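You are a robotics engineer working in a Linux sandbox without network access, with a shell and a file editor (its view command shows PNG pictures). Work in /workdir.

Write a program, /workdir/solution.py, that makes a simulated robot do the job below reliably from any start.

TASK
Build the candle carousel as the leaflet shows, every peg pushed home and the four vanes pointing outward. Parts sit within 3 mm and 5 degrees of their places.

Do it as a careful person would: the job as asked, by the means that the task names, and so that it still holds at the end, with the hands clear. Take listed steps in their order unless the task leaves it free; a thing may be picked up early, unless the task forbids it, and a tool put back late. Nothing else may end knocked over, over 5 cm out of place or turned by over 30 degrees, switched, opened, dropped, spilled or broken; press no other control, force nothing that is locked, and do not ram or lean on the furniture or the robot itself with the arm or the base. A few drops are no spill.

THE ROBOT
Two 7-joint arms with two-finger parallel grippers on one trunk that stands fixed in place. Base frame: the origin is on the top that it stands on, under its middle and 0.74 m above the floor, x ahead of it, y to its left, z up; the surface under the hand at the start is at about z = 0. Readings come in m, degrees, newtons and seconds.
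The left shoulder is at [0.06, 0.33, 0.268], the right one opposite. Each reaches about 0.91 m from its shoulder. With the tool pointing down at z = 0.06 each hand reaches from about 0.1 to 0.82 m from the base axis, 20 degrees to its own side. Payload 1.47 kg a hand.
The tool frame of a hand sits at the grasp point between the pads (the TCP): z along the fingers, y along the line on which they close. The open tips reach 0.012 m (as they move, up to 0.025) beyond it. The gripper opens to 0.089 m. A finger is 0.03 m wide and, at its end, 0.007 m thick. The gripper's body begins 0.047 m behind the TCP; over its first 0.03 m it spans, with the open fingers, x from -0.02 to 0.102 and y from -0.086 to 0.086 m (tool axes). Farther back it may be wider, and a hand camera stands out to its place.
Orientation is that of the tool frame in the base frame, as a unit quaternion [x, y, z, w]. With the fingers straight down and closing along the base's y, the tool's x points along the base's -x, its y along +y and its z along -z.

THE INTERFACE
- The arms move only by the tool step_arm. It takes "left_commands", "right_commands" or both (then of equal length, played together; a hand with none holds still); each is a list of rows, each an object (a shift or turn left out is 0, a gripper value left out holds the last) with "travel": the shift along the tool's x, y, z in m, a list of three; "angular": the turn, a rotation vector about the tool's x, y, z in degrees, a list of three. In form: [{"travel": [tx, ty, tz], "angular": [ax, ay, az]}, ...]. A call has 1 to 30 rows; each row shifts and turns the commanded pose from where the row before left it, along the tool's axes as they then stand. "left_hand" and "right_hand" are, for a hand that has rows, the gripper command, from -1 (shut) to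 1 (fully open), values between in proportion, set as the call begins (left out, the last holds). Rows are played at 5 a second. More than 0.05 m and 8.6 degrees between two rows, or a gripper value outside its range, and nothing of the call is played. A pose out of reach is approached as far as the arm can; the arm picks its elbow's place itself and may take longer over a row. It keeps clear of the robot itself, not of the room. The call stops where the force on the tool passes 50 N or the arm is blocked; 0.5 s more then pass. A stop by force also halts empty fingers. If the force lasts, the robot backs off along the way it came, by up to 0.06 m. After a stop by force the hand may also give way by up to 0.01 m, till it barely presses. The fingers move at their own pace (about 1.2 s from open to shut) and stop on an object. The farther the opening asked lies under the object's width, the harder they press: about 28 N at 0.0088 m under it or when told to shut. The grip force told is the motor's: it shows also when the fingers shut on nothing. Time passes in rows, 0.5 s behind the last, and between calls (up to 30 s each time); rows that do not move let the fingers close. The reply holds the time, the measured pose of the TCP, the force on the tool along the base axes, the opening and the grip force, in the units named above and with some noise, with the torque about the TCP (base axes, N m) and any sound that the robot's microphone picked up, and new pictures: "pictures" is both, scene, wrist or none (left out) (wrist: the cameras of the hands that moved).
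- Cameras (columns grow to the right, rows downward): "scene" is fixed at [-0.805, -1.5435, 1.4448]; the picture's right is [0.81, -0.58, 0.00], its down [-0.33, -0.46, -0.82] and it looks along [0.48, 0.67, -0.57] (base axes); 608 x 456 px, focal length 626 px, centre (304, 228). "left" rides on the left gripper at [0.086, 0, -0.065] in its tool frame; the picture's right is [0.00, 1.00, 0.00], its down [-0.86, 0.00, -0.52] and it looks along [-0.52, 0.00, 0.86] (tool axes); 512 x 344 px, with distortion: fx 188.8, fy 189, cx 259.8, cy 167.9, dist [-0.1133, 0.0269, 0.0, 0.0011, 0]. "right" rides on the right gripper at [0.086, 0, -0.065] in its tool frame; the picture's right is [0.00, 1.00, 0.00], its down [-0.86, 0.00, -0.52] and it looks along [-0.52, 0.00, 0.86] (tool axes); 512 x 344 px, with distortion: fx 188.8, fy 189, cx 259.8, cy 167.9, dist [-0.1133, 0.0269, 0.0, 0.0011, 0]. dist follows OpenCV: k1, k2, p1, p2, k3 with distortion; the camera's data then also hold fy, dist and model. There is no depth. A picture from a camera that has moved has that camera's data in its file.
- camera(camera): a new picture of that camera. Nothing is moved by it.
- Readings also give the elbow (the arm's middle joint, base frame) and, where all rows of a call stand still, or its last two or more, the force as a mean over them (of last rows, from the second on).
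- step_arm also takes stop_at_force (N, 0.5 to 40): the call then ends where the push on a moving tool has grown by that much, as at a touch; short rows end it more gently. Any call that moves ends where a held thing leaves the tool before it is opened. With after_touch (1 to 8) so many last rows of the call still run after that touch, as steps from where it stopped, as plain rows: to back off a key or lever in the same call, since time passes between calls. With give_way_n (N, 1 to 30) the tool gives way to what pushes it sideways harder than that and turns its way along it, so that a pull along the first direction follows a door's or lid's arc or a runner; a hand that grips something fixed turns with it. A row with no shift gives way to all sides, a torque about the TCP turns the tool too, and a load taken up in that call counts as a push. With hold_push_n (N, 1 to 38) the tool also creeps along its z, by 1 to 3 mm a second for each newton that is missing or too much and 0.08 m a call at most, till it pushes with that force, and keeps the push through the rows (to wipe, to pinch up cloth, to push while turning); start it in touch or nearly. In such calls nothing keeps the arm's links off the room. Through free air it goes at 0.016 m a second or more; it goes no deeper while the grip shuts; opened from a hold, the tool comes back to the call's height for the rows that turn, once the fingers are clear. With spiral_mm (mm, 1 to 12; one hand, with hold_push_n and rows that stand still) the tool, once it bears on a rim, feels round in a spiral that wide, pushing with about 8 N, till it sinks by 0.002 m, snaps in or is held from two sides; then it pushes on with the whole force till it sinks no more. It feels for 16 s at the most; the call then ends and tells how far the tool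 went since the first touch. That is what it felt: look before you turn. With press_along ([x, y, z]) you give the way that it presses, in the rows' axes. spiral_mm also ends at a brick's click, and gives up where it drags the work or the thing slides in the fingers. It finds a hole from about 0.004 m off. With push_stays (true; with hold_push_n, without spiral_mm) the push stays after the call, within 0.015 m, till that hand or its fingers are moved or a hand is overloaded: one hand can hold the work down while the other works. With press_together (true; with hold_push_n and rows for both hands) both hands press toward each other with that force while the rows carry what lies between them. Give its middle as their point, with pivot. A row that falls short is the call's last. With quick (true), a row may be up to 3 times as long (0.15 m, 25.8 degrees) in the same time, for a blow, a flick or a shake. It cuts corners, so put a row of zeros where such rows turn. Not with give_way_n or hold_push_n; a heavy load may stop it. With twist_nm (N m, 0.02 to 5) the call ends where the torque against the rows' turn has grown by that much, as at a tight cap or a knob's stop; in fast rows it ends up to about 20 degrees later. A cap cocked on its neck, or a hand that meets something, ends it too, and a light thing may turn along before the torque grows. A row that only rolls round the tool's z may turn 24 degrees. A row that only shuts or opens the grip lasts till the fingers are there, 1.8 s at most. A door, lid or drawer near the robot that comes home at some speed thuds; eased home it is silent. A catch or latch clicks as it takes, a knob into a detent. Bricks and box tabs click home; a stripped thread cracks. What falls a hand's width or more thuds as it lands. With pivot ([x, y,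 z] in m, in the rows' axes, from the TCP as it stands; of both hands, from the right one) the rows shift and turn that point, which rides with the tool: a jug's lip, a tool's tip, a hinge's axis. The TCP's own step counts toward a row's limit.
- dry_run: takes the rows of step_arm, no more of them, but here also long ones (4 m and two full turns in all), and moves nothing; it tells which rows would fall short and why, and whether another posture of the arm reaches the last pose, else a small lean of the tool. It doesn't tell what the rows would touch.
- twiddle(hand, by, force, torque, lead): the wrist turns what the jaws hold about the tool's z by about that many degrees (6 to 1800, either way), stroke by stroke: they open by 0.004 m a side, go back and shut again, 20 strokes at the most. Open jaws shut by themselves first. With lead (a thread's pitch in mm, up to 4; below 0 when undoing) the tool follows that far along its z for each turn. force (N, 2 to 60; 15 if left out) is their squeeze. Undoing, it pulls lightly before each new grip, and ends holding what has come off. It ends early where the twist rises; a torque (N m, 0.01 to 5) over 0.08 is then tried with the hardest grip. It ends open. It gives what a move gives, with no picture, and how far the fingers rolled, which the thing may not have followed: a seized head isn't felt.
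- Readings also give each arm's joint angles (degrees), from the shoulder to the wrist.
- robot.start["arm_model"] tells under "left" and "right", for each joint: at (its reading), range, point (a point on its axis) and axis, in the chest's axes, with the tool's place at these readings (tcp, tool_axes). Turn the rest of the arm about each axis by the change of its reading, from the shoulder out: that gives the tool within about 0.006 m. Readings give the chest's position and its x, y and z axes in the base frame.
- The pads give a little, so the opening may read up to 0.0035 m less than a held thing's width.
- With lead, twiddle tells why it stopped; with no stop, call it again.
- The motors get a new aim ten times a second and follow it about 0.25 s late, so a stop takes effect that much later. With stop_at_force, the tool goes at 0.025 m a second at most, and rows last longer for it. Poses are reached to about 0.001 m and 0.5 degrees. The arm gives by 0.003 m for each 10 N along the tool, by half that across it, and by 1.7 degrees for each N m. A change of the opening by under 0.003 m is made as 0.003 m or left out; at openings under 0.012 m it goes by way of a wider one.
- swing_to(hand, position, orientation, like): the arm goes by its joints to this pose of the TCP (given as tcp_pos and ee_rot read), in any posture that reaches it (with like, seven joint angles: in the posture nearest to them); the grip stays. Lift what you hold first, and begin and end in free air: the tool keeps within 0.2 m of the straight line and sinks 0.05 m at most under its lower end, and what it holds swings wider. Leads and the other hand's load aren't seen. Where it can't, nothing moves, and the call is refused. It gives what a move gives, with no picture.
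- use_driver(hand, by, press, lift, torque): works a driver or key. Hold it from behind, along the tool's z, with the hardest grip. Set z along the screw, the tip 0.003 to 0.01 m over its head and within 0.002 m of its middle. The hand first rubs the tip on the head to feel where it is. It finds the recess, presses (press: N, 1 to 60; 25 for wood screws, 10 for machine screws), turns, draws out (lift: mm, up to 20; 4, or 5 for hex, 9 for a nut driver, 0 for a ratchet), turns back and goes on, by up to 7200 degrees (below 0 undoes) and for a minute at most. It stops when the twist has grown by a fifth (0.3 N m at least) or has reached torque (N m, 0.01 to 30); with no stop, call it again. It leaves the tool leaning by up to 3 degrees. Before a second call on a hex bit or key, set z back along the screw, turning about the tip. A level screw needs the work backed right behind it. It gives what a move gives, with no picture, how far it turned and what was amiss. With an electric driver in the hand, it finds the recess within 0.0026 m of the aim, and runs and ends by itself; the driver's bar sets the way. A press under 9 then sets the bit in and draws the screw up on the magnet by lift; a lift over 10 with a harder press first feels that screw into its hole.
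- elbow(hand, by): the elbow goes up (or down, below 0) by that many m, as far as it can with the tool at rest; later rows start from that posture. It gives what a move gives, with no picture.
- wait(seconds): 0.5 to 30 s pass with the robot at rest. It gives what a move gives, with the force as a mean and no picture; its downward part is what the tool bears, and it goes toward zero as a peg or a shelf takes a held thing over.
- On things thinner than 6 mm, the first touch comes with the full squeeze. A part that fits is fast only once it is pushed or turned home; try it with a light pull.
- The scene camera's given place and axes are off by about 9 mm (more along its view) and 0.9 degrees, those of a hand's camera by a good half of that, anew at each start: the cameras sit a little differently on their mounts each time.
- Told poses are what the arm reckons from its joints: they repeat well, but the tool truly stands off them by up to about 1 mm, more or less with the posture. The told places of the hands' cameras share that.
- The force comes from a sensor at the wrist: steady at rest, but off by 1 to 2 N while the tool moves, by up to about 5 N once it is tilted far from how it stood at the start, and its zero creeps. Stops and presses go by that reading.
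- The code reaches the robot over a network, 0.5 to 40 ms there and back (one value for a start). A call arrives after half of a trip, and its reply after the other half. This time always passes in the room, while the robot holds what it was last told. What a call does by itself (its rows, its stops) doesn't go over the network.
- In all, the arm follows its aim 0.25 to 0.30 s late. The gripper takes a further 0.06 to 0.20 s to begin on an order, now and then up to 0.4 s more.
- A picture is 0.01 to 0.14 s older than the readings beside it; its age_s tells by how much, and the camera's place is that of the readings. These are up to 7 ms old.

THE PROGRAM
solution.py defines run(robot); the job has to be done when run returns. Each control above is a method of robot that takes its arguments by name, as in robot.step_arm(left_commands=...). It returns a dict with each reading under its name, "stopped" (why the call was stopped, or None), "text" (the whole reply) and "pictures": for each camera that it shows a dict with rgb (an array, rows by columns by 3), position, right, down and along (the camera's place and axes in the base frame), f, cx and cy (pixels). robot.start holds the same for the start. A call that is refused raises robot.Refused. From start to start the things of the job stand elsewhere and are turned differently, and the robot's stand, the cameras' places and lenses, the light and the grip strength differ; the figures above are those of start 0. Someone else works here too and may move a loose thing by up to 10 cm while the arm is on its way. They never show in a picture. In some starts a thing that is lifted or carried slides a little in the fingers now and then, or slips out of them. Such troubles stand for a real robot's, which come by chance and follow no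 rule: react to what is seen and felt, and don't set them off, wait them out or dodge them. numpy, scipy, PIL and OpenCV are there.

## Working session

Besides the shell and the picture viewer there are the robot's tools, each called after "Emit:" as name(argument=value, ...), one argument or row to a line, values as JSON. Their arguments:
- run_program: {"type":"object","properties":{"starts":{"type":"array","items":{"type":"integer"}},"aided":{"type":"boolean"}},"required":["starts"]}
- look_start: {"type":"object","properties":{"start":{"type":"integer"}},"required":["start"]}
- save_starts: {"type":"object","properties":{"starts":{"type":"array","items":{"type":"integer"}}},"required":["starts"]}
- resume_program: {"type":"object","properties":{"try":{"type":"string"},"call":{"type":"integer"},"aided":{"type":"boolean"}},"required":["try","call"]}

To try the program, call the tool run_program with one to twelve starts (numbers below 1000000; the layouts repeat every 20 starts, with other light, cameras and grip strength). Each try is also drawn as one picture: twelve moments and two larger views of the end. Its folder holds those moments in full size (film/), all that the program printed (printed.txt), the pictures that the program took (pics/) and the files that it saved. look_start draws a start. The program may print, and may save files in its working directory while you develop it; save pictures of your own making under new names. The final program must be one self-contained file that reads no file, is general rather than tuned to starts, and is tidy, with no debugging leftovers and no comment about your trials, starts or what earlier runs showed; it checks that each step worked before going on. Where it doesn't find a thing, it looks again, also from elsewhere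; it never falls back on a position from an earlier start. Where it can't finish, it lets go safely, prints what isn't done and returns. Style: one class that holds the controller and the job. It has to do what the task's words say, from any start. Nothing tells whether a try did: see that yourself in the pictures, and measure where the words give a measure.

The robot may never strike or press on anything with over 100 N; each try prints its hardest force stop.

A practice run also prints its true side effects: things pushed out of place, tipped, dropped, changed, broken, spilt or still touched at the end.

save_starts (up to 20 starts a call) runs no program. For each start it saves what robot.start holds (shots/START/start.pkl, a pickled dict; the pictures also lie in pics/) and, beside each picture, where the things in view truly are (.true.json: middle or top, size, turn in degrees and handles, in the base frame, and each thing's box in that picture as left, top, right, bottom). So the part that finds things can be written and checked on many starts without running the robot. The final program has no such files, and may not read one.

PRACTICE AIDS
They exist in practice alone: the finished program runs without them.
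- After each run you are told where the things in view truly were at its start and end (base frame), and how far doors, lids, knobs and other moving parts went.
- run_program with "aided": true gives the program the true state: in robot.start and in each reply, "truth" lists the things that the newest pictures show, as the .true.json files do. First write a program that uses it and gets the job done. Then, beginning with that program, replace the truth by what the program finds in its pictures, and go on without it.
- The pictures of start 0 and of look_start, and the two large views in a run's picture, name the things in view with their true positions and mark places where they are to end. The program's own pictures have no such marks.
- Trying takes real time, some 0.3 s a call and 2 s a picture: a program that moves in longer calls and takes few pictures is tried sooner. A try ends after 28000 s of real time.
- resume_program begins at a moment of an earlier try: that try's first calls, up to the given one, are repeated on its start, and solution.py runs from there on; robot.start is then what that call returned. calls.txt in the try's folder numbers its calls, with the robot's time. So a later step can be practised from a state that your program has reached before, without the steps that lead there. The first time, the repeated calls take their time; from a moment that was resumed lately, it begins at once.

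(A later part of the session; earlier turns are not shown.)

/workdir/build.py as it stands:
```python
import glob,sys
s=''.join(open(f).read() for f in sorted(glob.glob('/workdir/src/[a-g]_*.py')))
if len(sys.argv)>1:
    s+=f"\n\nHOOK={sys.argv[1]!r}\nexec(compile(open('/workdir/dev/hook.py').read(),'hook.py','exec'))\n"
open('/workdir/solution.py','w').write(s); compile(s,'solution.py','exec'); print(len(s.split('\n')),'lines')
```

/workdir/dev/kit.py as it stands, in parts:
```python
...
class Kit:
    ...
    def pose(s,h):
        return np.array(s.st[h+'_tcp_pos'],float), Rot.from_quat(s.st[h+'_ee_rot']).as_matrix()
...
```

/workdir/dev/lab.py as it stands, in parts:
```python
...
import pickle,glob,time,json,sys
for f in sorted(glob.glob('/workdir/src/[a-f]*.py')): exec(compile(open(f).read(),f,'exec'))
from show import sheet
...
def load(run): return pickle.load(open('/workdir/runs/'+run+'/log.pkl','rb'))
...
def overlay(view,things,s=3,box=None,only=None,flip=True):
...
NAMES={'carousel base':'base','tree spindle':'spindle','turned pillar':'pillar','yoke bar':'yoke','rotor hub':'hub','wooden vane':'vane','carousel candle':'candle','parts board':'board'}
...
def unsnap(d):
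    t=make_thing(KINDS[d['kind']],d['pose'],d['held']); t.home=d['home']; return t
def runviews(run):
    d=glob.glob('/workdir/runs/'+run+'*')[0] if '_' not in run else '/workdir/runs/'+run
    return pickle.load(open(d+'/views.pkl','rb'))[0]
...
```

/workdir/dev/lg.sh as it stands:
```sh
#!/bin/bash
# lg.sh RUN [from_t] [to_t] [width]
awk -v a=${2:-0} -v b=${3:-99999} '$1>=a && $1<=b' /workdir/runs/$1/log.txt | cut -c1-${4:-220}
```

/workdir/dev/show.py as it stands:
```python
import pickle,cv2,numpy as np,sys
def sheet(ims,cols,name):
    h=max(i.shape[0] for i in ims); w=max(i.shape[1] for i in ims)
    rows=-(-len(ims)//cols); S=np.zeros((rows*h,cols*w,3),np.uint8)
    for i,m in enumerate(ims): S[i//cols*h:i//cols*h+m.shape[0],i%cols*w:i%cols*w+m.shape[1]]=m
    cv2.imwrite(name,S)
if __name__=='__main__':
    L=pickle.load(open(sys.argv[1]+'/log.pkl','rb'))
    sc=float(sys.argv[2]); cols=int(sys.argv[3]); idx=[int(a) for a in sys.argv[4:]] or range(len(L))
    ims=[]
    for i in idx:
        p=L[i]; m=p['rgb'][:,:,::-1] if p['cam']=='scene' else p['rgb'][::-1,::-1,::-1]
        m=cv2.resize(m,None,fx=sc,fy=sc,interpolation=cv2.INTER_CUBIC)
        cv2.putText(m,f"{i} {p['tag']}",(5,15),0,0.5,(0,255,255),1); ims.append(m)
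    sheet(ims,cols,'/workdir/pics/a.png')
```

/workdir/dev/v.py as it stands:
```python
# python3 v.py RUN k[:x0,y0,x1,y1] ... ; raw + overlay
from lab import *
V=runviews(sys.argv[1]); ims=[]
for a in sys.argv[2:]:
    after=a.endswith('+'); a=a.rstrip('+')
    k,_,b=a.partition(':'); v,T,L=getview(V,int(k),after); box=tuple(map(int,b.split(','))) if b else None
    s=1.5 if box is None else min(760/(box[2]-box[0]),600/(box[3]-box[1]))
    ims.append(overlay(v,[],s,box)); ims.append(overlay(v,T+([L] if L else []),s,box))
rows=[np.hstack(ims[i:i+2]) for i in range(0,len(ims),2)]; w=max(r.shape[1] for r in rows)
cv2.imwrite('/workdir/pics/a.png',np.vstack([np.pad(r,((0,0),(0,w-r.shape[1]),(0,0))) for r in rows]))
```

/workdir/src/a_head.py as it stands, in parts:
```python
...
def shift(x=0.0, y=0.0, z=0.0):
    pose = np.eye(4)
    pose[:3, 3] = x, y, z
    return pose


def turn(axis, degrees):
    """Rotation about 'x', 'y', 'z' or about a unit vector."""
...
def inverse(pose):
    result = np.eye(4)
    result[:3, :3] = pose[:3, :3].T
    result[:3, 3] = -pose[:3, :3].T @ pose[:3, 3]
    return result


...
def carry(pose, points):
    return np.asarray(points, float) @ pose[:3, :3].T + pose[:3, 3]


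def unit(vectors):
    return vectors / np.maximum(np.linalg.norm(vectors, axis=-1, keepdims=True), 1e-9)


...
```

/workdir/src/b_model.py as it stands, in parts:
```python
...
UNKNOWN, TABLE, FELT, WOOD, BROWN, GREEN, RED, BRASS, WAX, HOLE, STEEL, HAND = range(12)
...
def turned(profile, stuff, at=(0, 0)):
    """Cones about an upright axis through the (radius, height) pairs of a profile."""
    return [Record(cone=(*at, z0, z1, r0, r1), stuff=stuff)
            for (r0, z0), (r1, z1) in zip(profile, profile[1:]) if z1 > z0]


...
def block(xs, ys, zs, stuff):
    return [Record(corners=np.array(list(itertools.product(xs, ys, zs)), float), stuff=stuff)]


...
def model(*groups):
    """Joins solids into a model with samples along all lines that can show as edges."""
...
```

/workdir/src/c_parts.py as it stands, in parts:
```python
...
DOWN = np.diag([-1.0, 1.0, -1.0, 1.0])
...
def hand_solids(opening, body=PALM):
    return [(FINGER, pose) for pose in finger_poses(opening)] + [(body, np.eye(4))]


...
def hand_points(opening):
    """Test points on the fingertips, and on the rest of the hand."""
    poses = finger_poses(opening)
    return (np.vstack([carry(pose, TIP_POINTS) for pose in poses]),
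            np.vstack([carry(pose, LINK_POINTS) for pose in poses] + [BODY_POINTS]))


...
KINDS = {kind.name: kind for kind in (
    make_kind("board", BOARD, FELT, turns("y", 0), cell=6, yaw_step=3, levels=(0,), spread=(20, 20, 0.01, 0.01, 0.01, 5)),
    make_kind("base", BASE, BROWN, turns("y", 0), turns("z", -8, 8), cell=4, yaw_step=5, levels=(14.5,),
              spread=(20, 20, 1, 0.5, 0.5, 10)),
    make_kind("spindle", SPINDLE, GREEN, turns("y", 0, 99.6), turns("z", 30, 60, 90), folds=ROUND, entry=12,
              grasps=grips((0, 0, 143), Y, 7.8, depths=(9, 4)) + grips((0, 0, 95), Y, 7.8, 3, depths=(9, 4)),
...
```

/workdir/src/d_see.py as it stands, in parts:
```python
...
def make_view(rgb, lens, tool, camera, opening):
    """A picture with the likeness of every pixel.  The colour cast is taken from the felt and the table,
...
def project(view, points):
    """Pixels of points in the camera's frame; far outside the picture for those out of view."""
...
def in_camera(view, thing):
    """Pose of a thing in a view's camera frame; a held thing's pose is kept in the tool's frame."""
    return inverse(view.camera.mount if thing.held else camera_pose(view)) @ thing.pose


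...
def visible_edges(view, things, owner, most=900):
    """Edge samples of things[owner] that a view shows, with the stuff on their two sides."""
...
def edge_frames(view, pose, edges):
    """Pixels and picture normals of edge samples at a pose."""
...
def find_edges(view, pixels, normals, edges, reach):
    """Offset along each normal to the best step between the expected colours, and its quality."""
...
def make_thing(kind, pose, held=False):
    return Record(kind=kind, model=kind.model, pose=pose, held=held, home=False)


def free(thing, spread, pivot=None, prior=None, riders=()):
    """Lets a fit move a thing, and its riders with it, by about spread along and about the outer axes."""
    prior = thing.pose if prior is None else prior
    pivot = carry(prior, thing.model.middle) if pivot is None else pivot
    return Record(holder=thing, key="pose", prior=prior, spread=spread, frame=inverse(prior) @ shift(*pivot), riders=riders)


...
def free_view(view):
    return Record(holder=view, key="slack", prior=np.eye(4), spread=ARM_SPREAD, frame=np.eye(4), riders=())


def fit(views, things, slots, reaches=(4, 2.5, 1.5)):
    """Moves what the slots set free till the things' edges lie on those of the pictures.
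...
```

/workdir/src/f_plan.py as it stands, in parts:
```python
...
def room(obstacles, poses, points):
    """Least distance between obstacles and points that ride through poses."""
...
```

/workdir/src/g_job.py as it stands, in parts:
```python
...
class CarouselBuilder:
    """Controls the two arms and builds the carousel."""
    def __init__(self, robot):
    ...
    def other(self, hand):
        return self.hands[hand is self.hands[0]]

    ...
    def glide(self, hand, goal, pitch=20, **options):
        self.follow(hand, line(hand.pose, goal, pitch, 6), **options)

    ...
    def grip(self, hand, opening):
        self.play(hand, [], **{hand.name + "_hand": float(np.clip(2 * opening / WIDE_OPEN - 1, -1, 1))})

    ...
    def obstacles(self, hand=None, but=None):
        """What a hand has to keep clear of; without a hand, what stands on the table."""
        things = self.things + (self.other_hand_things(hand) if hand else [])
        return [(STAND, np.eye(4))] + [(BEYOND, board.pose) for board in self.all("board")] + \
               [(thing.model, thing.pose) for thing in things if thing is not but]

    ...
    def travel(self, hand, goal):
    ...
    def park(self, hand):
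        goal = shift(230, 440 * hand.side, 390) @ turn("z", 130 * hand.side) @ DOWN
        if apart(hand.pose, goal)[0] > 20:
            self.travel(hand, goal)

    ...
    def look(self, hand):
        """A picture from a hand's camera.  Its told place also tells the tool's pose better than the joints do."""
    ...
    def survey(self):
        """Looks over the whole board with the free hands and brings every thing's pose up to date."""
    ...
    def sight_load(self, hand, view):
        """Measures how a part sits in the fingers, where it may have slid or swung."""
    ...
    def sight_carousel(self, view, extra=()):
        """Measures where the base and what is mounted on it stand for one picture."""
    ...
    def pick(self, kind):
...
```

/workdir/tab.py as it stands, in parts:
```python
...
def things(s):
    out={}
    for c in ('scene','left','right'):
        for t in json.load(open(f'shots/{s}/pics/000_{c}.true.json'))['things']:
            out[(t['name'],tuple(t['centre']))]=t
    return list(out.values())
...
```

```bash
cd /workdir/dev && grep look ../runs/016_start15/log.txt | awk '$1>420' | cut -c1-70 | tr -s ' ' | tr '\n' ';'; python3 - <<'EOF'
from lab import *
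V=runviews('016_start7')
for k,d in enumerate(V):
    if k>44: print(k,d['call'],[(NAMES.get(x['name']),np.round(np.array(x['centre'])*1000,1).tolist(),x['yaw'],x['tilt']) for x in d['truth'] if NAMES.get(x['name']) in('hub','base')])
print(V[50]['truth'][0])
EOF
```

```text
 437.8 63.6 look 25 left [283 302 145] yaw -120 tilt 15; 450.5 64.5 look 26 left [268 -21 128] yaw -0 tilt 13; 453.2 65.5 look 27 left [271 -20 127] yaw -0 tilt 13; 476.4 66.6 look 28 left [260 -20 158] yaw -0 tilt 12; 513.0 84.8 look 29 left [290 271 141] yaw -120 tilt 15; 534.0 85.0 look 30 left [282 258 145] yaw -120 tilt 15; 546.3 85.7 look 31 left [270 67 129] yaw 0 tilt 12; 577.4 86.8 look 32 left [261 68 161] yaw 0 tilt 12; 610.5 101.7 look 33 left [290 227 142] yaw -120 tilt 16; 631.3 101.8 look 34 left [282 213 145] yaw -120 tilt 15; 638.9 102.4 look 35 left [379 68 128] yaw 180 tilt 13; 661.8 103.5 look 36 left [391 69 160] yaw 180 tilt 13; 698.5 123.6 look 37 left [294 179 142] yaw -135 tilt 15; 719.3 123.7 look 38 left [284 168 145] yaw -135 tilt 15; 726.7 124.5 look 39 left [381 -20 129] yaw -180 tilt 13; 750.1 125.9 look 40 left [393 -20 160] yaw 180 tilt 13; 772.0 131.1 look 41 right [ 327 -115 99] yaw 96 tilt 1; 793.2 131.3 look 42 right [ 329 -116 100] yaw 96 tilt 0; 800.9 132.1 look 43 right [334 29 273] yaw -135 tilt 0; 840.3 133.5 look 44 right [333 31 268] yaw -135 tilt 0; 857.6 135.9 look 45 right [ 326 -175 114] yaw -90 tilt 3; 878.6 136.0 look 46 right [ 326 -172 115] yaw -90 tilt 5; 884.9 136.4 look 47 right [307 5 254] yaw -135 tilt 2; 908.2 137.8 look 48 right [307 4 288] yaw -135 tilt 1; 924.7 139.8 look 49 right [ 388 -175 114] yaw -90 tilt 2; 945.8 140.0 look 50 right [ 386 -173 115] yaw -91 tilt 5; 952.0 140.4 look 51 right [347 2 253] yaw -45 tilt 1;1002.8 141.9 look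 52 right [346 3 286] yaw -45 tilt 1;1019.7 143.8 look 53 right [ 448 -173 114] yaw -91 tilt 2;1041.1 143.9 look 54 right [ 446 -172 115] yaw -90 tilt 5;1049.6 144.4 look 55 right [308 43 255] yaw 134 tilt 3;1125.7 146.0 look 56 right [309 40 287] yaw 135 tilt 2;1143.7 148.4 look 57 right [ 257 -276 101] yaw -174 tilt 32;1164.8 148.5 look 58 right [ 241 -246 109] yaw -174 tilt 32;1177.3 149.1 look 59 right [347 42 259] yaw 46 tilt 31;1180.3 150.3 look 60 right [345 41 257] yaw 45 tilt 31;1244.6 151.6 look 61 right [344 41 257] yaw 44 tilt 32;1247.5 152.8 look 62 right [345 40 258] yaw 43 tilt 31;1332.1 154.1 look 63 right [321 18 283] yaw 43 tilt 31;1347.6 155.2 look 64 left [248 106 270] yaw 45 tilt 15;1352.0 155.2 look 65 left [253 197 270] yaw 135 tilt 15;1356.2 155.3 look 66 left [326 62 270] yaw -145 tilt 15;1360.1 155.3 look 67 left [252 197 270] yaw -70 tilt 15;1374.0 155.4 look 68 right [ 249 -107 270] yaw -45 tilt 15;1378.3 155.5 look 69 right [ 254 -196 271] yaw -135 tilt 15;1383.5 155.6 look 70 right [326 -62 270] yaw 145 tilt 15;1388.4 155.7 look 71 right [ 253 -197 271] yaw 70 tilt 15;45 607 [('base', [276.0, 13.0, 28.0], -35.0, 0), ('hub', [276.0, 13.0, 193.0], -171.0, 0)]
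46 612 [('base', [276.0, 13.0, 28.0], -35.0, 0), ('hub', [276.0, 13.0, 193.0], -171.0, 0)]
47 631 [('base', [276.0, 13.0, 28.0], -35.0, 0), ('hub', [276.0, 12.0, 193.0], -172.0, 1)]
48 646 [('base', [276.0, 13.0, 28.0], -35.0, 0), ('hub', [276.0, 12.0, 193.0], -172.0, 1)]
49 661 [('base', [276.0, 13.0, 28.0], -35.0, 0), ('hub', [276.0, 12.0, 193.0], -172.0, 1)]
50 666 [('base', [276.0, 13.0, 28.0], -35.0, 0), ('hub', [276.0, 12.0, 193.0], -172.0, 1)]
51 691 [('base', [276.0, 13.0, 28.0], -35.0, 0), ('hub', [276.0, 12.0, 193.0], -173.0, 1)]
52 702 [('base', [276.0, 13.0, 28.0], -35.0, 0), ('hub', [276.0, 12.0, 193.0], -173.0, 1)]
53 717 [('base', [276.0, 13.0, 28.0], -35.0, 0), ('hub', [276.0, 12.0, 193.0], -173.0, 1)]
54 722 [('base', [276.0, 13.0, 28.0], -35.0, 0), ('hub', [276.0, 12.0, 193.0], -173.0, 1)]
55 724 [('base', [276.0, 13.0, 28.0], -35.0, 0), ('hub', [276.0, 12.0, 193.0], -173.0, 1)]
56 778 [('base', [276.0, 13.0, 28.0], -35.0, 0), ('hub', [273.0, 6.0, 193.0], -174.0, 3)]
57 780 [('base', [276.0, 13.0, 28.0], -35.0, 0), ('hub', [273.0, 6.0, 193.0], -174.0, 3)]
58 864 [('base', [276.0, 13.0, 28.0], -35.0, 0), ('hub', [272.0, 7.0, 193.0], -171.0, 3)]
59 870 [('base', [276.0, 13.0, 28.0], -35.0, 0), ('hub', [272.0, 7.0, 193.0], -171.0, 3)]
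60 872 [('base', [276.0, 13.0, 28.0], -35.0, 0), ('hub', [272.0, 7.0, 193.0], -171.0, 3)]
61 874 [('base', [276.0, 13.0, 28.0], -35.0, 0), ('hub', [272.0, 7.0, 193.0], -171.0, 3)]
62 876 [('base', [276.0, 13.0, 28.0], -35.0, 0), ('hub', [272.0, 7.0, 193.0], -171.0, 3)]
63 882 [('base', [276.0, 13.0, 28.0], -35.0, 0), ('hub', [272.0, 7.0, 193.0], -171.0, 3)]
64 885 [('base', [276.0, 13.0, 28.0], -35.0, 0), ('hub', [272.0, 7.0, 193.0], -171.0, 3)]
65 887 [('base', [276.0, 13.0, 28.0], -35.0, 0), ('hub', [272.0, 7.0, 193.0], -171.0, 3)]
66 889 [('base', [276.0, 13.0, 28.0], -35.0, 0), ('hub', [272.0, 7.0, 193.0], -171.0, 3)]
{'name': 'carousel base', 'centre': [0.276, 0.013, 0.028], 'size': [0.172, 0.172, 0.031], 'yaw': -35.0, 'tilt': 0, 'foot_top_z': [0.012, 0.043]}
```

```bash
cd /workdir/dev && timeout 100 python3 v.py 016_start15 55+:200,110,320,230 59+:190,100,330,240 26+:210,150,310,270
```

```text
Traceback (most recent call last):
  File "/workdir/dev/v.py", line 6, in <module>
    k,_,b=a.partition(':'); v,T,L=getview(V,int(k),after); box=tuple(map(int,b.split(','))) if b else None
                                            ~~~^^^
ValueError: invalid literal for int() with base 10: '55+'
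```

View /workdir/pics/a.png

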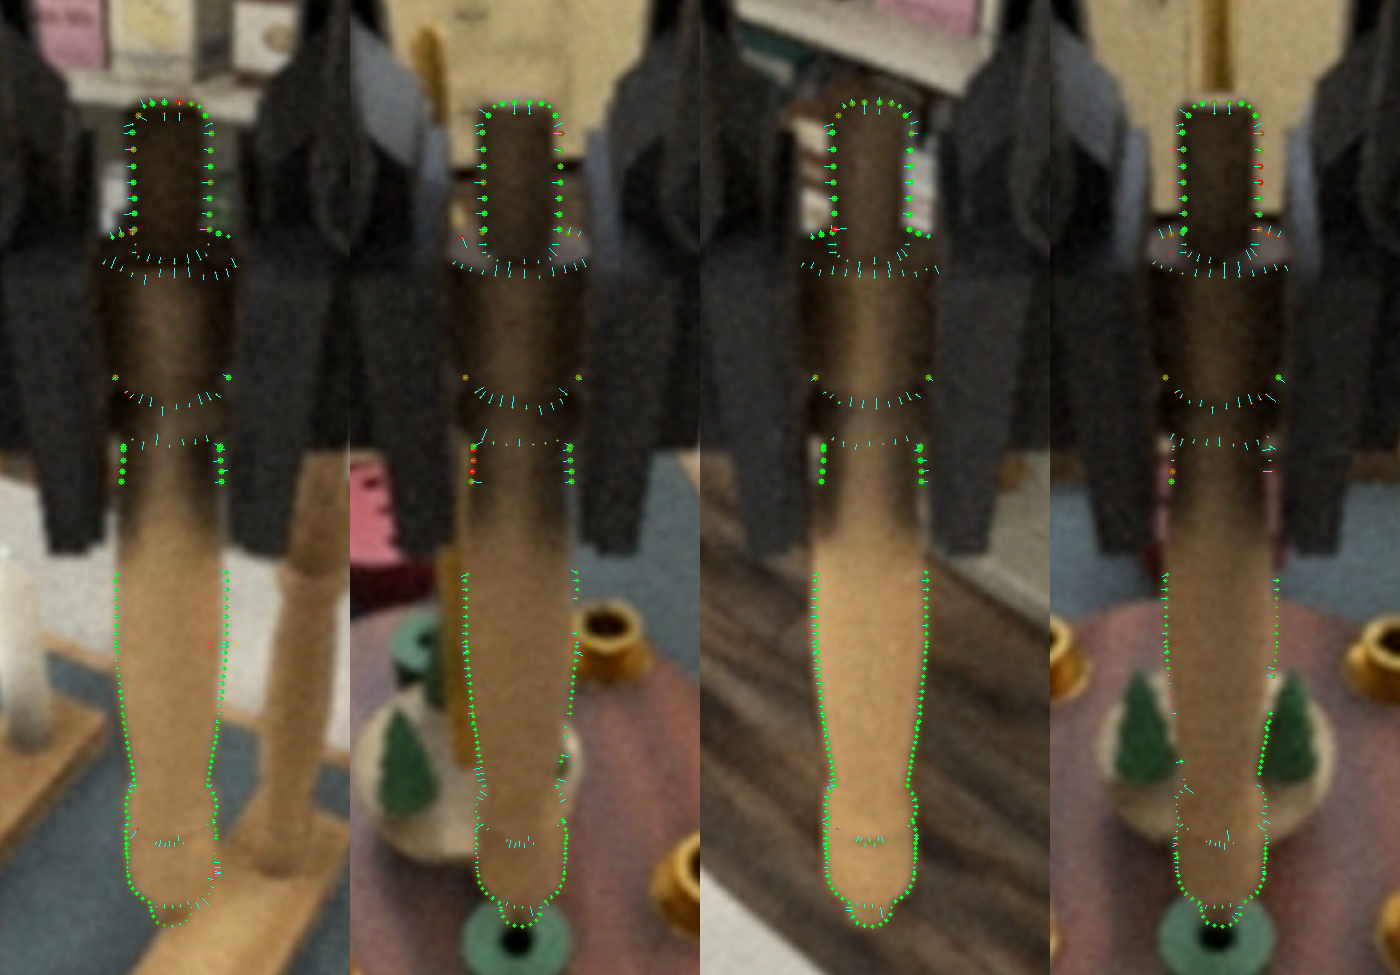

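```bash
cd /workdir/dev && sed -i "s#src/\[a-f\]#src/[a-g]#" lab.py && cat >> lab.py <<'EOF'
def getjob(V,k):
    d=V[k]; s=d['state']; j=CarouselBuilder.__new__(CarouselBuilder); j.note=lambda r:None; CarouselBuilder.__init__(j,Record(start=None))
    j.things=[unsnap(x) for x in s['things']]
    if j.things: j.things[1].surveyed=s['surveyed']
    for h,x in zip(j.hands,s['hands']):
        for key in x:
            if key not in('load','grasp'): setattr(h,key,x[key])
        h.load=x['load'] and unsnap(x['load']); h.grasp=h.load and h.load.kind.grasps[min(x['grasp'],len(h.load.kind.grasps)-1)]
    h=j.hands[d['hand']]; rgb=cv2.imdecode(d['png'],cv2.IMREAD_COLOR)
    v=make_view(rgb,d['lens'],d['tool'],h,d['opening']); v.rgb=rgb; v.truth=d['truth']
    return j,h,v
def stack(ims,cols=2):
    rows=[]
    for i in range(0,len(ims),cols):
        r=ims[i:i+cols]; H=max(m.shape[0] for m in r); rows.append(np.hstack([np.pad(m,((0,H-m.shape[0]),(0,0),(0,0))) for m in r]))
    w=max(r.shape[1] for r in rows)
    cv2.imwrite('/workdir/pics/a.png',np.vstack([np.pad(r,((0,0),(0,w-r.shape[1]),(0,0))) for r in rows]))
EOF
cat > v.py <<'EOF'
# python3 v.py RUN k[:x0,y0,x1,y1][+] ... ; raw + overlay (+: after the job's fits)
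from lab import *
V=runviews(sys.argv[1]); ims=[]; os.system('rm -f /workdir/pics/a.png')
for a in sys.argv[2:]:
    after=a.endswith('+'); a=a.rstrip('+')
    k,_,b=a.partition(':'); j,h,v=getjob(V,int(k)); box=tuple(map(int,b.split(','))) if b else None
    L=[h.load] if h.load else []
    if after:
        if L: j.sight_load(h,v)
        j.sight_carousel(v,L)
    s=1.25 if box is None else min(640/(box[2]-box[0]),480/(box[3]-box[1]))
    ims.append(overlay(v,[],s,box)); ims.append(overlay(v,j.things+L,s,box))
stack(ims)
EOF
timeout 100 python3 v.py 016_start15 55:200,110,320,200+ 59:190,100,330,205+ 26:200,140,320,250+
```

```text
(no output)
```

View /workdir/pics/a.png

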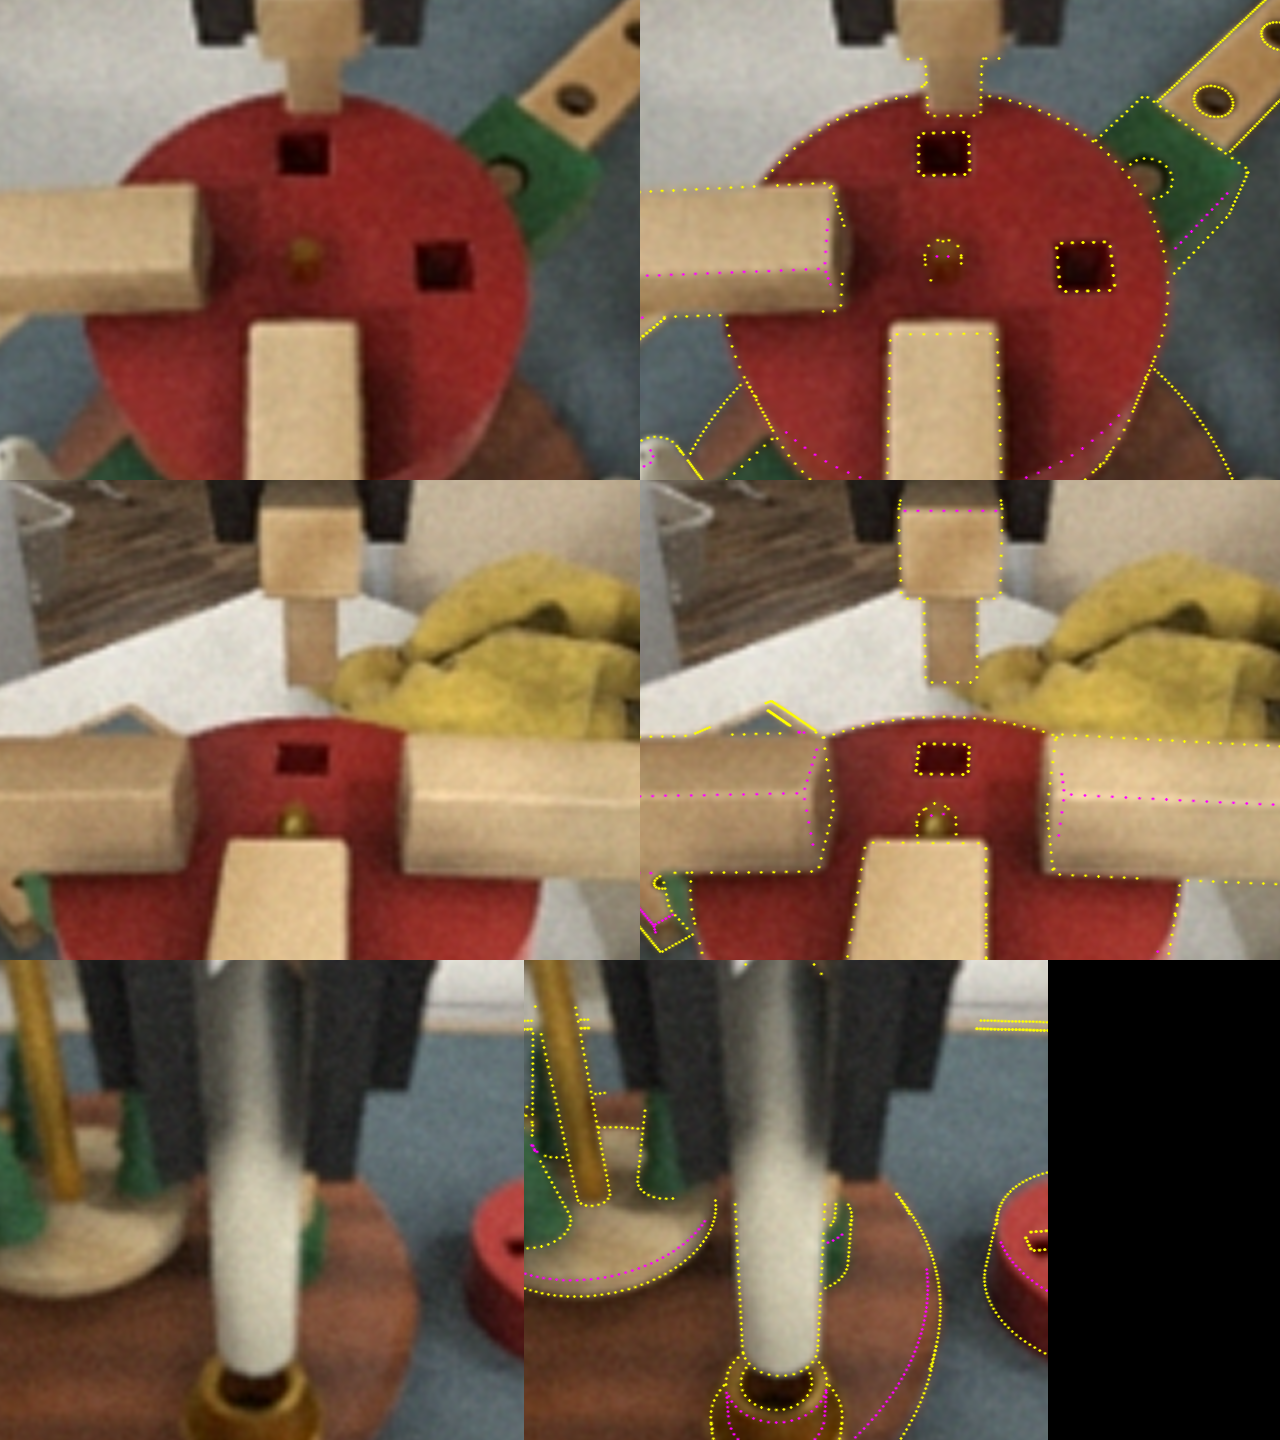

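```bash
cd /workdir && cat > dev/x2.py <<'EOF'
j.survey()
j.plan_seating=lambda *a:Record(cost=0)
for name in ('vane','candle'):
    for h in j.hands:
        if h.load:
            j.travel(h,h.back@shift(z=-60)); j.glide(h,h.back@shift(z=-20)); j.glide(h,h.back@shift(z=-14),3); h.load=None; j.grip(h,30); j.glide(h,h.back@shift(z=-60))
    j.pick(KINDS[name]); A=[h for h in j.hands if h.load][0]; B=j.other(A); A.back=shift(z=-60)@A.pose
    j.look(A); s=A.side; j.grip(B,89)
    for yaw in ((0,90,-90) if name=='vane' else (0,90)):
        j.travel(A,shift(330,60*s,330)@turn('z',yaw*s)@DOWN); j.look(A)
        c=carry(A.pose@A.load.pose,(5,0,0) if name=='vane' else (0,0,35))
        T=np.eye(4); z=unit(np.array([0,.86*s,-.5])); x=unit(np.array([0,-.5*s,-.86])); T[:3,:3]=np.c_[x,np.cross(z,x),z]
        for d in (230,200,185,170,155):
            T2=T.copy(); T2[:3,3]=c+(0,-d*s,0)-(86*x-65*z)
            if room(j.obstacles(B),[T2],np.vstack(hand_points(89)))>2: best=T2
        j.travel(B,shift(y=-100*s)@best); j.glide(B,best); j.look(B); j.glide(B,shift(y=-120*s)@best)
    j.park(B)
raise SystemExit
EOF
python3 build.py "exec=x2.py"
```

```text
1516 lines
```

Emit:
run_program(
  starts=[7],
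  aided=true,
)

```text
start 7: the program ran to its end; ended at 262 s after 116 calls; force stops 0; side effects: carousel candle is still touched; picture: runs/017_start7/film.png
truly, at the start (base frame, m): carousel base middle [0.276, 0.013, 0.028], turned -35.0 degrees; tree spindle middle [0.345, 0.183, 0.102], turned -97.0 degrees; turned pillar middle [0.365, 0.24, 0.082], turned -90.0 degrees; turned pillar middle [0.365, 0.295, 0.082], turned -90.0 degrees; yoke bar middle [0.431, 0.244, 0.02], turned 78.0 degrees; rotor hub middle [0.44, -0.09, 0.022], turned -90.0 degrees; wooden vane middle [0.202, -0.21, 0.015], turned -63.0 degrees; wooden vane middle [0.325, -0.203, 0.028], turned -90.0 degrees; wooden vane middle [0.385, -0.203, 0.028], turned -90.0 degrees; wooden vane middle [0.445, -0.203, 0.028], turned -90.0 degrees; carousel candle middle [0.28, 0.165, 0.05], turned -90.0 degrees; carousel candle middle [0.28, 0.21, 0.05], turned -90.0 degrees; carousel candle middle [0.28, 0.255, 0.05], turned -90.0 degrees; carousel candle middle [0.28, 0.3, 0.05], turned -90.0 degrees; leaflet middle [0.6, -0.175, 0.133], turned -90.0 degrees; parts board middle [0.34, 0.025, 0.014], turned -90.0 degrees
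truly, at the end (base frame, m): carousel base middle [0.276, 0.013, 0.028], turned -35.0 degrees; tree spindle middle [0.345, 0.183, 0.102], turned -97.0 degrees; turned pillar middle [0.365, 0.24, 0.082], turned -90.0 degrees; turned pillar middle [0.365, 0.295, 0.082], turned -90.0 degrees; yoke bar middle [0.431, 0.244, 0.02], turned 78.0 degrees; rotor hub middle [0.44, -0.09, 0.022], turned -90.0 degrees; wooden vane middle [0.202, -0.21, 0.015], turned -63.0 degrees; wooden vane middle [0.326, -0.204, 0.026], turned -90.0 degrees; wooden vane middle [0.385, -0.203, 0.028], turned -90.0 degrees; wooden vane middle [0.445, -0.203, 0.028], turned -90.0 degrees; carousel candle middle [0.329, 0.055, 0.294], turned -60.0 degrees; carousel candle middle [0.28, 0.21, 0.05], turned -90.0 degrees; carousel candle middle [0.28, 0.255, 0.05], turned -90.0 degrees; parts board middle [0.34, 0.025, 0.014], turned -90.0 degrees; leaflet middle [0.6, -0.175, 0.133], turned -90.0 degrees; yellow t-shirt middle [0.624, 0.186, 0.035], its own corners (two of the hem, then the upper outer ends) [[0.648, 0.126, 0.001], [0.601, 0.177, 0.001], [0.635, 0.292, 0.001], [0.663, 0.21, 0.001]], the middle of its top edge [0.645, 0.202, 0.077], 17% lying open
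```

```bash
cd /workdir; dev/lg.sh 017_start7 52 | grep -v '     [a-z]* \['
```

```text
  85.2  32.9   plan ('right', '[ 325 -172   55] yaw -90 tilt 3', 'site', [11.0, 0.0, 6.0], 'w', 12, 30, 'cost 5.7') dry 1
  94.6  33.0     look 8 right [ 324 -178  115] yaw -90 tilt 3
 111.6  33.1    took w 12.0 F [-0.1  0.0  0.5]
 115.9  33.2  look 9 right [ 325 -173  114] yaw -91 tilt 3
 123.1  33.2  look 10 right [329 -61 330] yaw 0 tilt 0
 132.7  33.3  look 11 left [323  -6 345] yaw -90 tilt 60
 138.8  33.4  look 12 right [331 -62 330] yaw -90 tilt 0
 142.6  33.5  look 13 left [331  30 345] yaw -90 tilt 60
 150.8  33.6  look 14 right [330 -62 330] yaw 90 tilt 0
 154.8  33.6  look 15 left [330 -12 345] yaw -90 tilt 60
 177.9  33.7  == pick candle call 75
 182.9  44.4   plan ('left', '[278 161  84] yaw 60 tilt 15', 'site', [0, 0, 56], 'w', 14, 32, 'cost 3.9') dry 2
 203.8  44.5     look 16 left [269 148 142] yaw 60 tilt 15
 220.7  44.6    took w 14.0 F [0.2 0.3 0.1]
 224.8  44.6  look 17 left [277 161 145] yaw 60 tilt 15
 232.4  44.7  look 18 left [329  60 330] yaw -0 tilt 0
 238.3  44.7  residual [2.3 0.5]
 242.0  44.8  look 19 right [324   4 336] yaw 91 tilt 60
 248.0  44.8  look 20 left [329  60 330] yaw 90 tilt 0
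 252.5  44.9  look 21 right [329 -32 333] yaw 90 tilt 60
 261.6  45.0  end calls 116 views 22
```

```bash
cd /workdir/dev && cat > p5.py <<'EOF'
from lab import *
V=runviews('017_start7'); ims=[]
for k,box in ((11,None),(13,None),(15,None),(19,None),(21,None)):
    j,h,v=getjob(V,k); A=j.other(h); t=make_thing(A.load.kind,A.pose@A.load.pose); P=in_camera(v,t); eye=inverse(P)[:3,3]; print(k,eye)
    if k<16:
        c=project(v,carry(P,(8 if k==11 else 0,0,0))); w=(42,30)
    else: c=project(v,carry(P,(0,0,40))); w=(30,62)
    box=(c[0]-w[0],c[1]-w[1],c[0]+w[0],c[1]+w[1]); s=7 if k<16 else 5
    v.image=np.clip(v.image,0,1); ims+=[overlay(v,[],s,box,flip=False),overlay(v,[t],s,box,flip=False)]
stack(ims[:6]); os.system('mv /workdir/pics/a.png /workdir/pics/b.png'); stack(ims[6:],4)
EOF
timeout 100 python3 p5.py
```

```text
11 [  9.9  148.71   3.09]
13 [-174.36    3.75    4.  ]
15 [154.56  -5.61   4.55]
19 [130.13 -72.86  44.68]
21 [ -84.21 -153.09   -6.16]
```

View /workdir/pics/b.png

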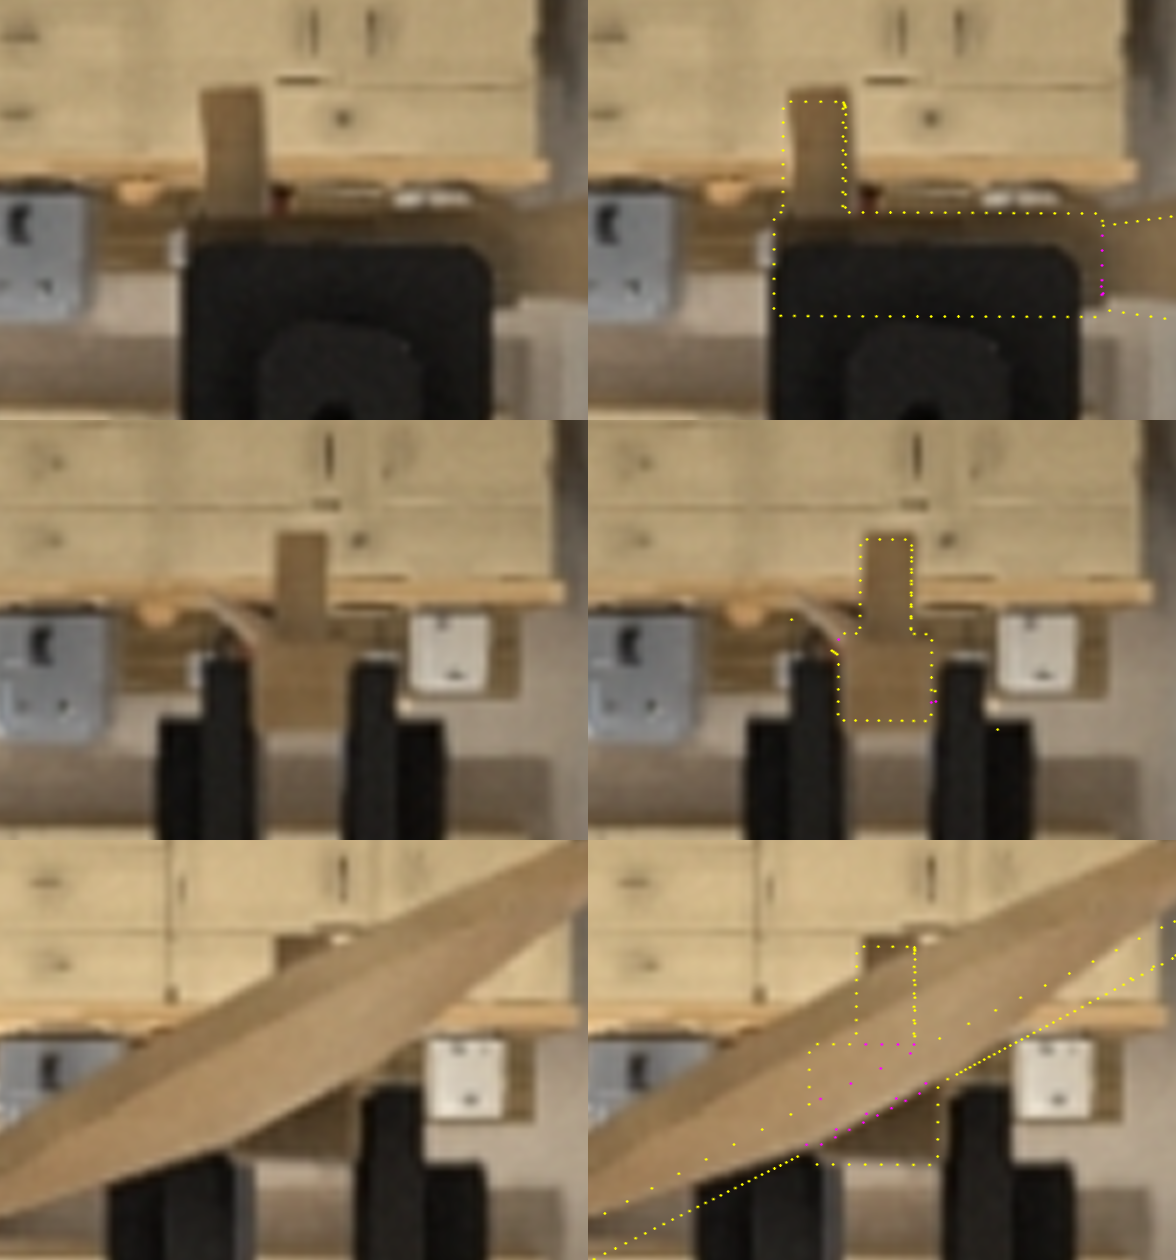

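View /workdir/pics/a.png

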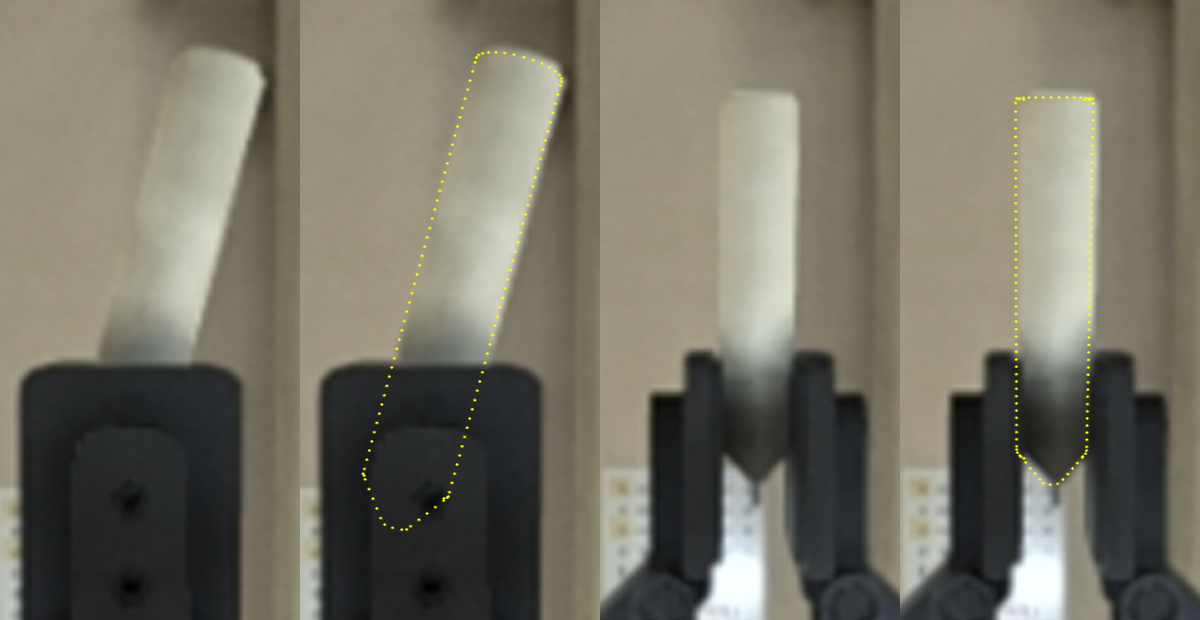

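```bash
cd /workdir/dev && cat > p6.py <<'EOF'
from lab import *
import copy
def vane(p):
    B=[(p['front'],p['w0']),(p['x1'],p['w1']),(p['x2'],p['w2']),(p['x3'],p['w3']),(p['x4'],0)]
    F=shift(z=p['bz'])@turn('x',p['roll'])
    P=carry(F,[(x,s*y,z) for x,y in B for s in(-1,1) for z in(-p['th'],p['th'])])
    return model(block((p['rear'],p['front']),(-6,6),(0,p['top']),WOOD),block((-p['peg'],p['peg']),(-p['peg'],p['peg']),(-p['len'],0),WOOD),[Record(corners=np.unique(P,axis=0),stuff=WOOD)])
def candle(p): return model(turned([(p['r']-p['ch'],0),(p['r'],p['ch']),(p['r'],p['sh']),(p['rt'],75)],WAX))
name=sys.argv[1]; groups=[]
V=runviews('017_start7'); print([ (x['name'],x['size']) for x in V[8]['truth'] if 'size' in x])
def held(ks,own):
    vs=[]
    for k in ks:
        j,h,v=getjob(V,k); A=h if k in own else j.other(h)
        v.tool=inverse(A.pose)@v.tool; vs.append(v); L=A.load
    H=[Record(model=s,pose=p,held=False) for s,p in hand_solids(A.opening)]
    groups.append((vs,H,make_thing(L.kind,L.pose),[free_view(v) for v,k in zip(vs,ks) if k not in own]))
def loose(V,ks,pick):
    vs=[getjob(V,k)[2] for k in ks]; j=getjob(V,ks[-1])[0]
    for t in j.things:
        if t.kind.name==name and pick(t): groups.append((vs,[o for o in j.things if o is not t],t,[free_view(v) for v in vs[1:]]))
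W=runviews('016_start15')
if name=='vane':
    held((9,10,11,12,13,14,15),(9,10,12,14)); p=dict(rear=-5,front=31,top=11.2,peg=3.3,len=14,bz=5.9,roll=27.6,th=.8,w0=8.1,x1=81.3,w1=22.6,x2=86.6,w2=20.6,x3=90.9,w3=9.4,x4=93.1); make=vane
    loose(W,(55,59,63),lambda t:t.home); loose(W,(45,49,57),lambda t:not t.home and t.pose[0,3]<300)
else:
    held((17,18,19,20,21),(17,18,20)); p=dict(r=7,ch=1,sh=68,rt=1); make=candle
    loose(W,(29,33,37),lambda t:not t.home); loose(W,(28,32,36),lambda t:t.home)
def value(p,reaches=(1.5,),keep=False):
    m=make(p); tot=n=0
    for vs,O,t,slots in groups:
        u=copy.copy(t); u.model=m; old=[v.slack for v in vs]
        fit(vs,O+[u],[free(u,(3,3,3,3,3,3))]+slots,reaches)
        for v in vs:
            e=visible_edges(v,O+[u],len(O))
            if len(e.points)>3:
                px,nn=edge_frames(v,in_camera(v,u),e); off,q=find_edges(v,px,nn,e,2); tot+=(e.weight*q*np.minimum(off**2,1)).sum(); n+=(e.weight*q).sum()
        if keep: t.pose=u.pose
        else:
            for v,s in zip(vs,old): v.slack=s
    return tot/n
print(value(p,(5,3,2,1.5),True))
for step in (.6,.3):
    for k in p:
        a,b,c=[value({**p,k:p[k]+d}) for d in(-step,0,step)]
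        d=np.clip(step*(a-c)/(2*(a+c-2*b)),-step,step) if a+c>2*b else step*np.sign(a-c)
        p[k]=round(p[k]+d,2); print(k,p[k],'%.3f %.3f %.3f'%(a,b,c),flush=True); value(p,keep=True)
print({k:float(x) for k,x in p.items()})
EOF
(timeout 560 python3 p6.py vane > /tmp/v.txt 2>&1 &  timeout 560 python3 p6.py candle > /tmp/c.txt 2>&1; wait); cat /tmp/v.txt /tmp/c.txt
```

```text
[('carousel base', [0.172, 0.172, 0.031]), ('tree spindle', [0.058, 0.058, 0.18]), ('turned pillar', [0.016, 0.016, 0.138]), ('turned pillar', [0.016, 0.016, 0.138]), ('yoke bar', [0.128, 0.024, 0.016]), ('rotor hub', [0.057, 0.057, 0.02]), ('wooden vane', [0.097, 0.04, 0.031]), ('wooden vane', [0.097, 0.04, 0.031]), ('wooden vane', [0.097, 0.04, 0.031]), ('wooden vane', [0.097, 0.04, 0.031]), ('carousel candle', [0.014, 0.014, 0.075]), ('carousel candle', [0.014, 0.014, 0.075]), ('carousel candle', [0.014, 0.014, 0.075]), ('carousel candle', [0.014, 0.014, 0.075]), ('parts board', [0.66, 0.3, 0.027]), ('leaflet', [0.42, 0.193, 0.265])]
0.2700337526381648
rear -4.97 0.280 0.272 0.279
front 30.57 0.259 0.261 0.276
top 11.38 0.285 0.257 0.264
peg 3.3 0.290 0.262 0.291
len 14.01 0.269 0.262 0.268
bz 5.7 0.260 0.258 0.269
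roll 27.0 0.255 0.258 0.258
th 0.75 0.291 0.255 0.304
w0 8.18 0.284 0.255 0.271
x1 80.7 0.244 0.247 0.248
w1 22.68 0.257 0.240 0.250
x2 86.55 0.244 0.241 0.245
w2 21.2 0.259 0.258 0.255
x3 90.94 0.263 0.259 0.262
w3 9.6 0.258 0.255 0.255
x4 93.29 0.256 0.253 0.254
rear -5.27 0.245 0.255 0.261
front 30.48 0.246 0.244 0.251
top 11.59 0.254 0.244 0.243
peg 3.52 0.256 0.243 0.241
len 14.05 0.241 0.240 0.241
bz 5.73 0.247 0.240 0.244
roll 26.7 0.239 0.241 0.240
th 0.49 0.234 0.239 0.255
w0 8.0 0.250 0.251 0.263
x1 81.0 0.254 0.255 0.253
w1 22.98 0.288 0.268 0.259
x2 86.69 0.250 0.248 0.248
w2 21.07 0.241 0.241 0.244
x3 91.24 0.244 0.239 0.237
w3 9.9 0.236 0.237 0.234
x4 93.59 0.236 0.235 0.232
{'rear': -5.27, 'front': 30.48, 'top': 11.59, 'peg': 3.52, 'len': 14.05, 'bz': 5.73, 'roll': 26.7, 'th': 0.49, 'w0': 8.0, 'x1': 81.0, 'w1': 22.98, 'x2': 86.69, 'w2': 21.07, 'x3': 91.24, 'w3': 9.9, 'x4': 93.59}
[('carousel base', [0.172, 0.172, 0.031]), ('tree spindle', [0.058, 0.058, 0.18]), ('turned pillar', [0.016, 0.016, 0.138]), ('turned pillar', [0.016, 0.016, 0.138]), ('yoke bar', [0.128, 0.024, 0.016]), ('rotor hub', [0.057, 0.057, 0.02]), ('wooden vane', [0.097, 0.04, 0.031]), ('wooden vane', [0.097, 0.04, 0.031]), ('wooden vane', [0.097, 0.04, 0.031]), ('wooden vane', [0.097, 0.04, 0.031]), ('carousel candle', [0.014, 0.014, 0.075]), ('carousel candle', [0.014, 0.014, 0.075]), ('carousel candle', [0.014, 0.014, 0.075]), ('carousel candle', [0.014, 0.014, 0.075]), ('parts board', [0.66, 0.3, 0.027]), ('leaflet', [0.42, 0.193, 0.265])]
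0.14239968386896704
r 7.12 0.490 0.142 0.295
ch 1.21 0.131 0.122 0.124
Traceback (most recent call last):
  File "/workdir/dev/p6.py", line 47, in <module>
    p[k]=round(p[k]+d,2); print(k,p[k],'%.3f %.3f %.3f'%(a,b,c),flush=True); value(p,keep=True)
                                                                             ~~~~~^^^^^^^^^^^^^
  File "/workdir/dev/p6.py", line 30, in value
    m=make(p); tot=n=0
  File "/workdir/dev/p6.py", line 8, in candle
    def candle(p): return model(turned([(p['r']-p['ch'],0),(p['r'],p['ch']),(p['r'],p['sh']),(p['rt'],75)],WAX))
                          ~~~~~^^^^^^^^^^^^^^^^^^^^^^^^^^^^^^^^^^^^^^^^^^^^^^^^^^^^^^^^^^^^^^^^^^^^^^^^^^^^^^^^^
  File "/workdir/src/b_model.py", line 52, in model
    for radius, z in ((r0, z0), (r1, z1))[thin:]:
                     ~~~~~~~~~~~~~~~~~~~~^^^^^^^
TypeError: slice indices must be integers or None or have an __index__ method
```

```bash
cd /workdir/dev && sed -i 's/p\[k\]=round(p\[k\]+d,2)/p[k]=float(round(p[k]+d,2))/; s/for step in (.6,.3):/for step in ((.6,.3) if name=="vane" else (.8,.5,.3)):/' p6.py && timeout 500 python3 p6.py candle | tail -13; dev=1; grep -n 'sight\|load\|feed\|look' ../runs/016_start7/log.txt | awk '$2>990' | cut -c1-900 | grep feed
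```

```text
r 7.06 0.511 0.142 0.417
ch 1.6 0.135 0.128 0.127
sh 67.2 0.120 0.128 0.135
rt 1.06 0.134 0.121 0.131
r 7.14 0.392 0.129 0.262
ch 1.1 0.118 0.125 0.124
sh 66.84 0.116 0.119 0.133
rt 0.56 0.114 0.115 0.117
r 7.17 0.206 0.112 0.177
ch 1.03 0.112 0.109 0.116
sh 66.54 0.110 0.112 0.115
rt 0.86 0.117 0.110 0.107
{'r': 7.17, 'ch': 1.03, 'sh': 66.54, 'rt': 0.86}
```

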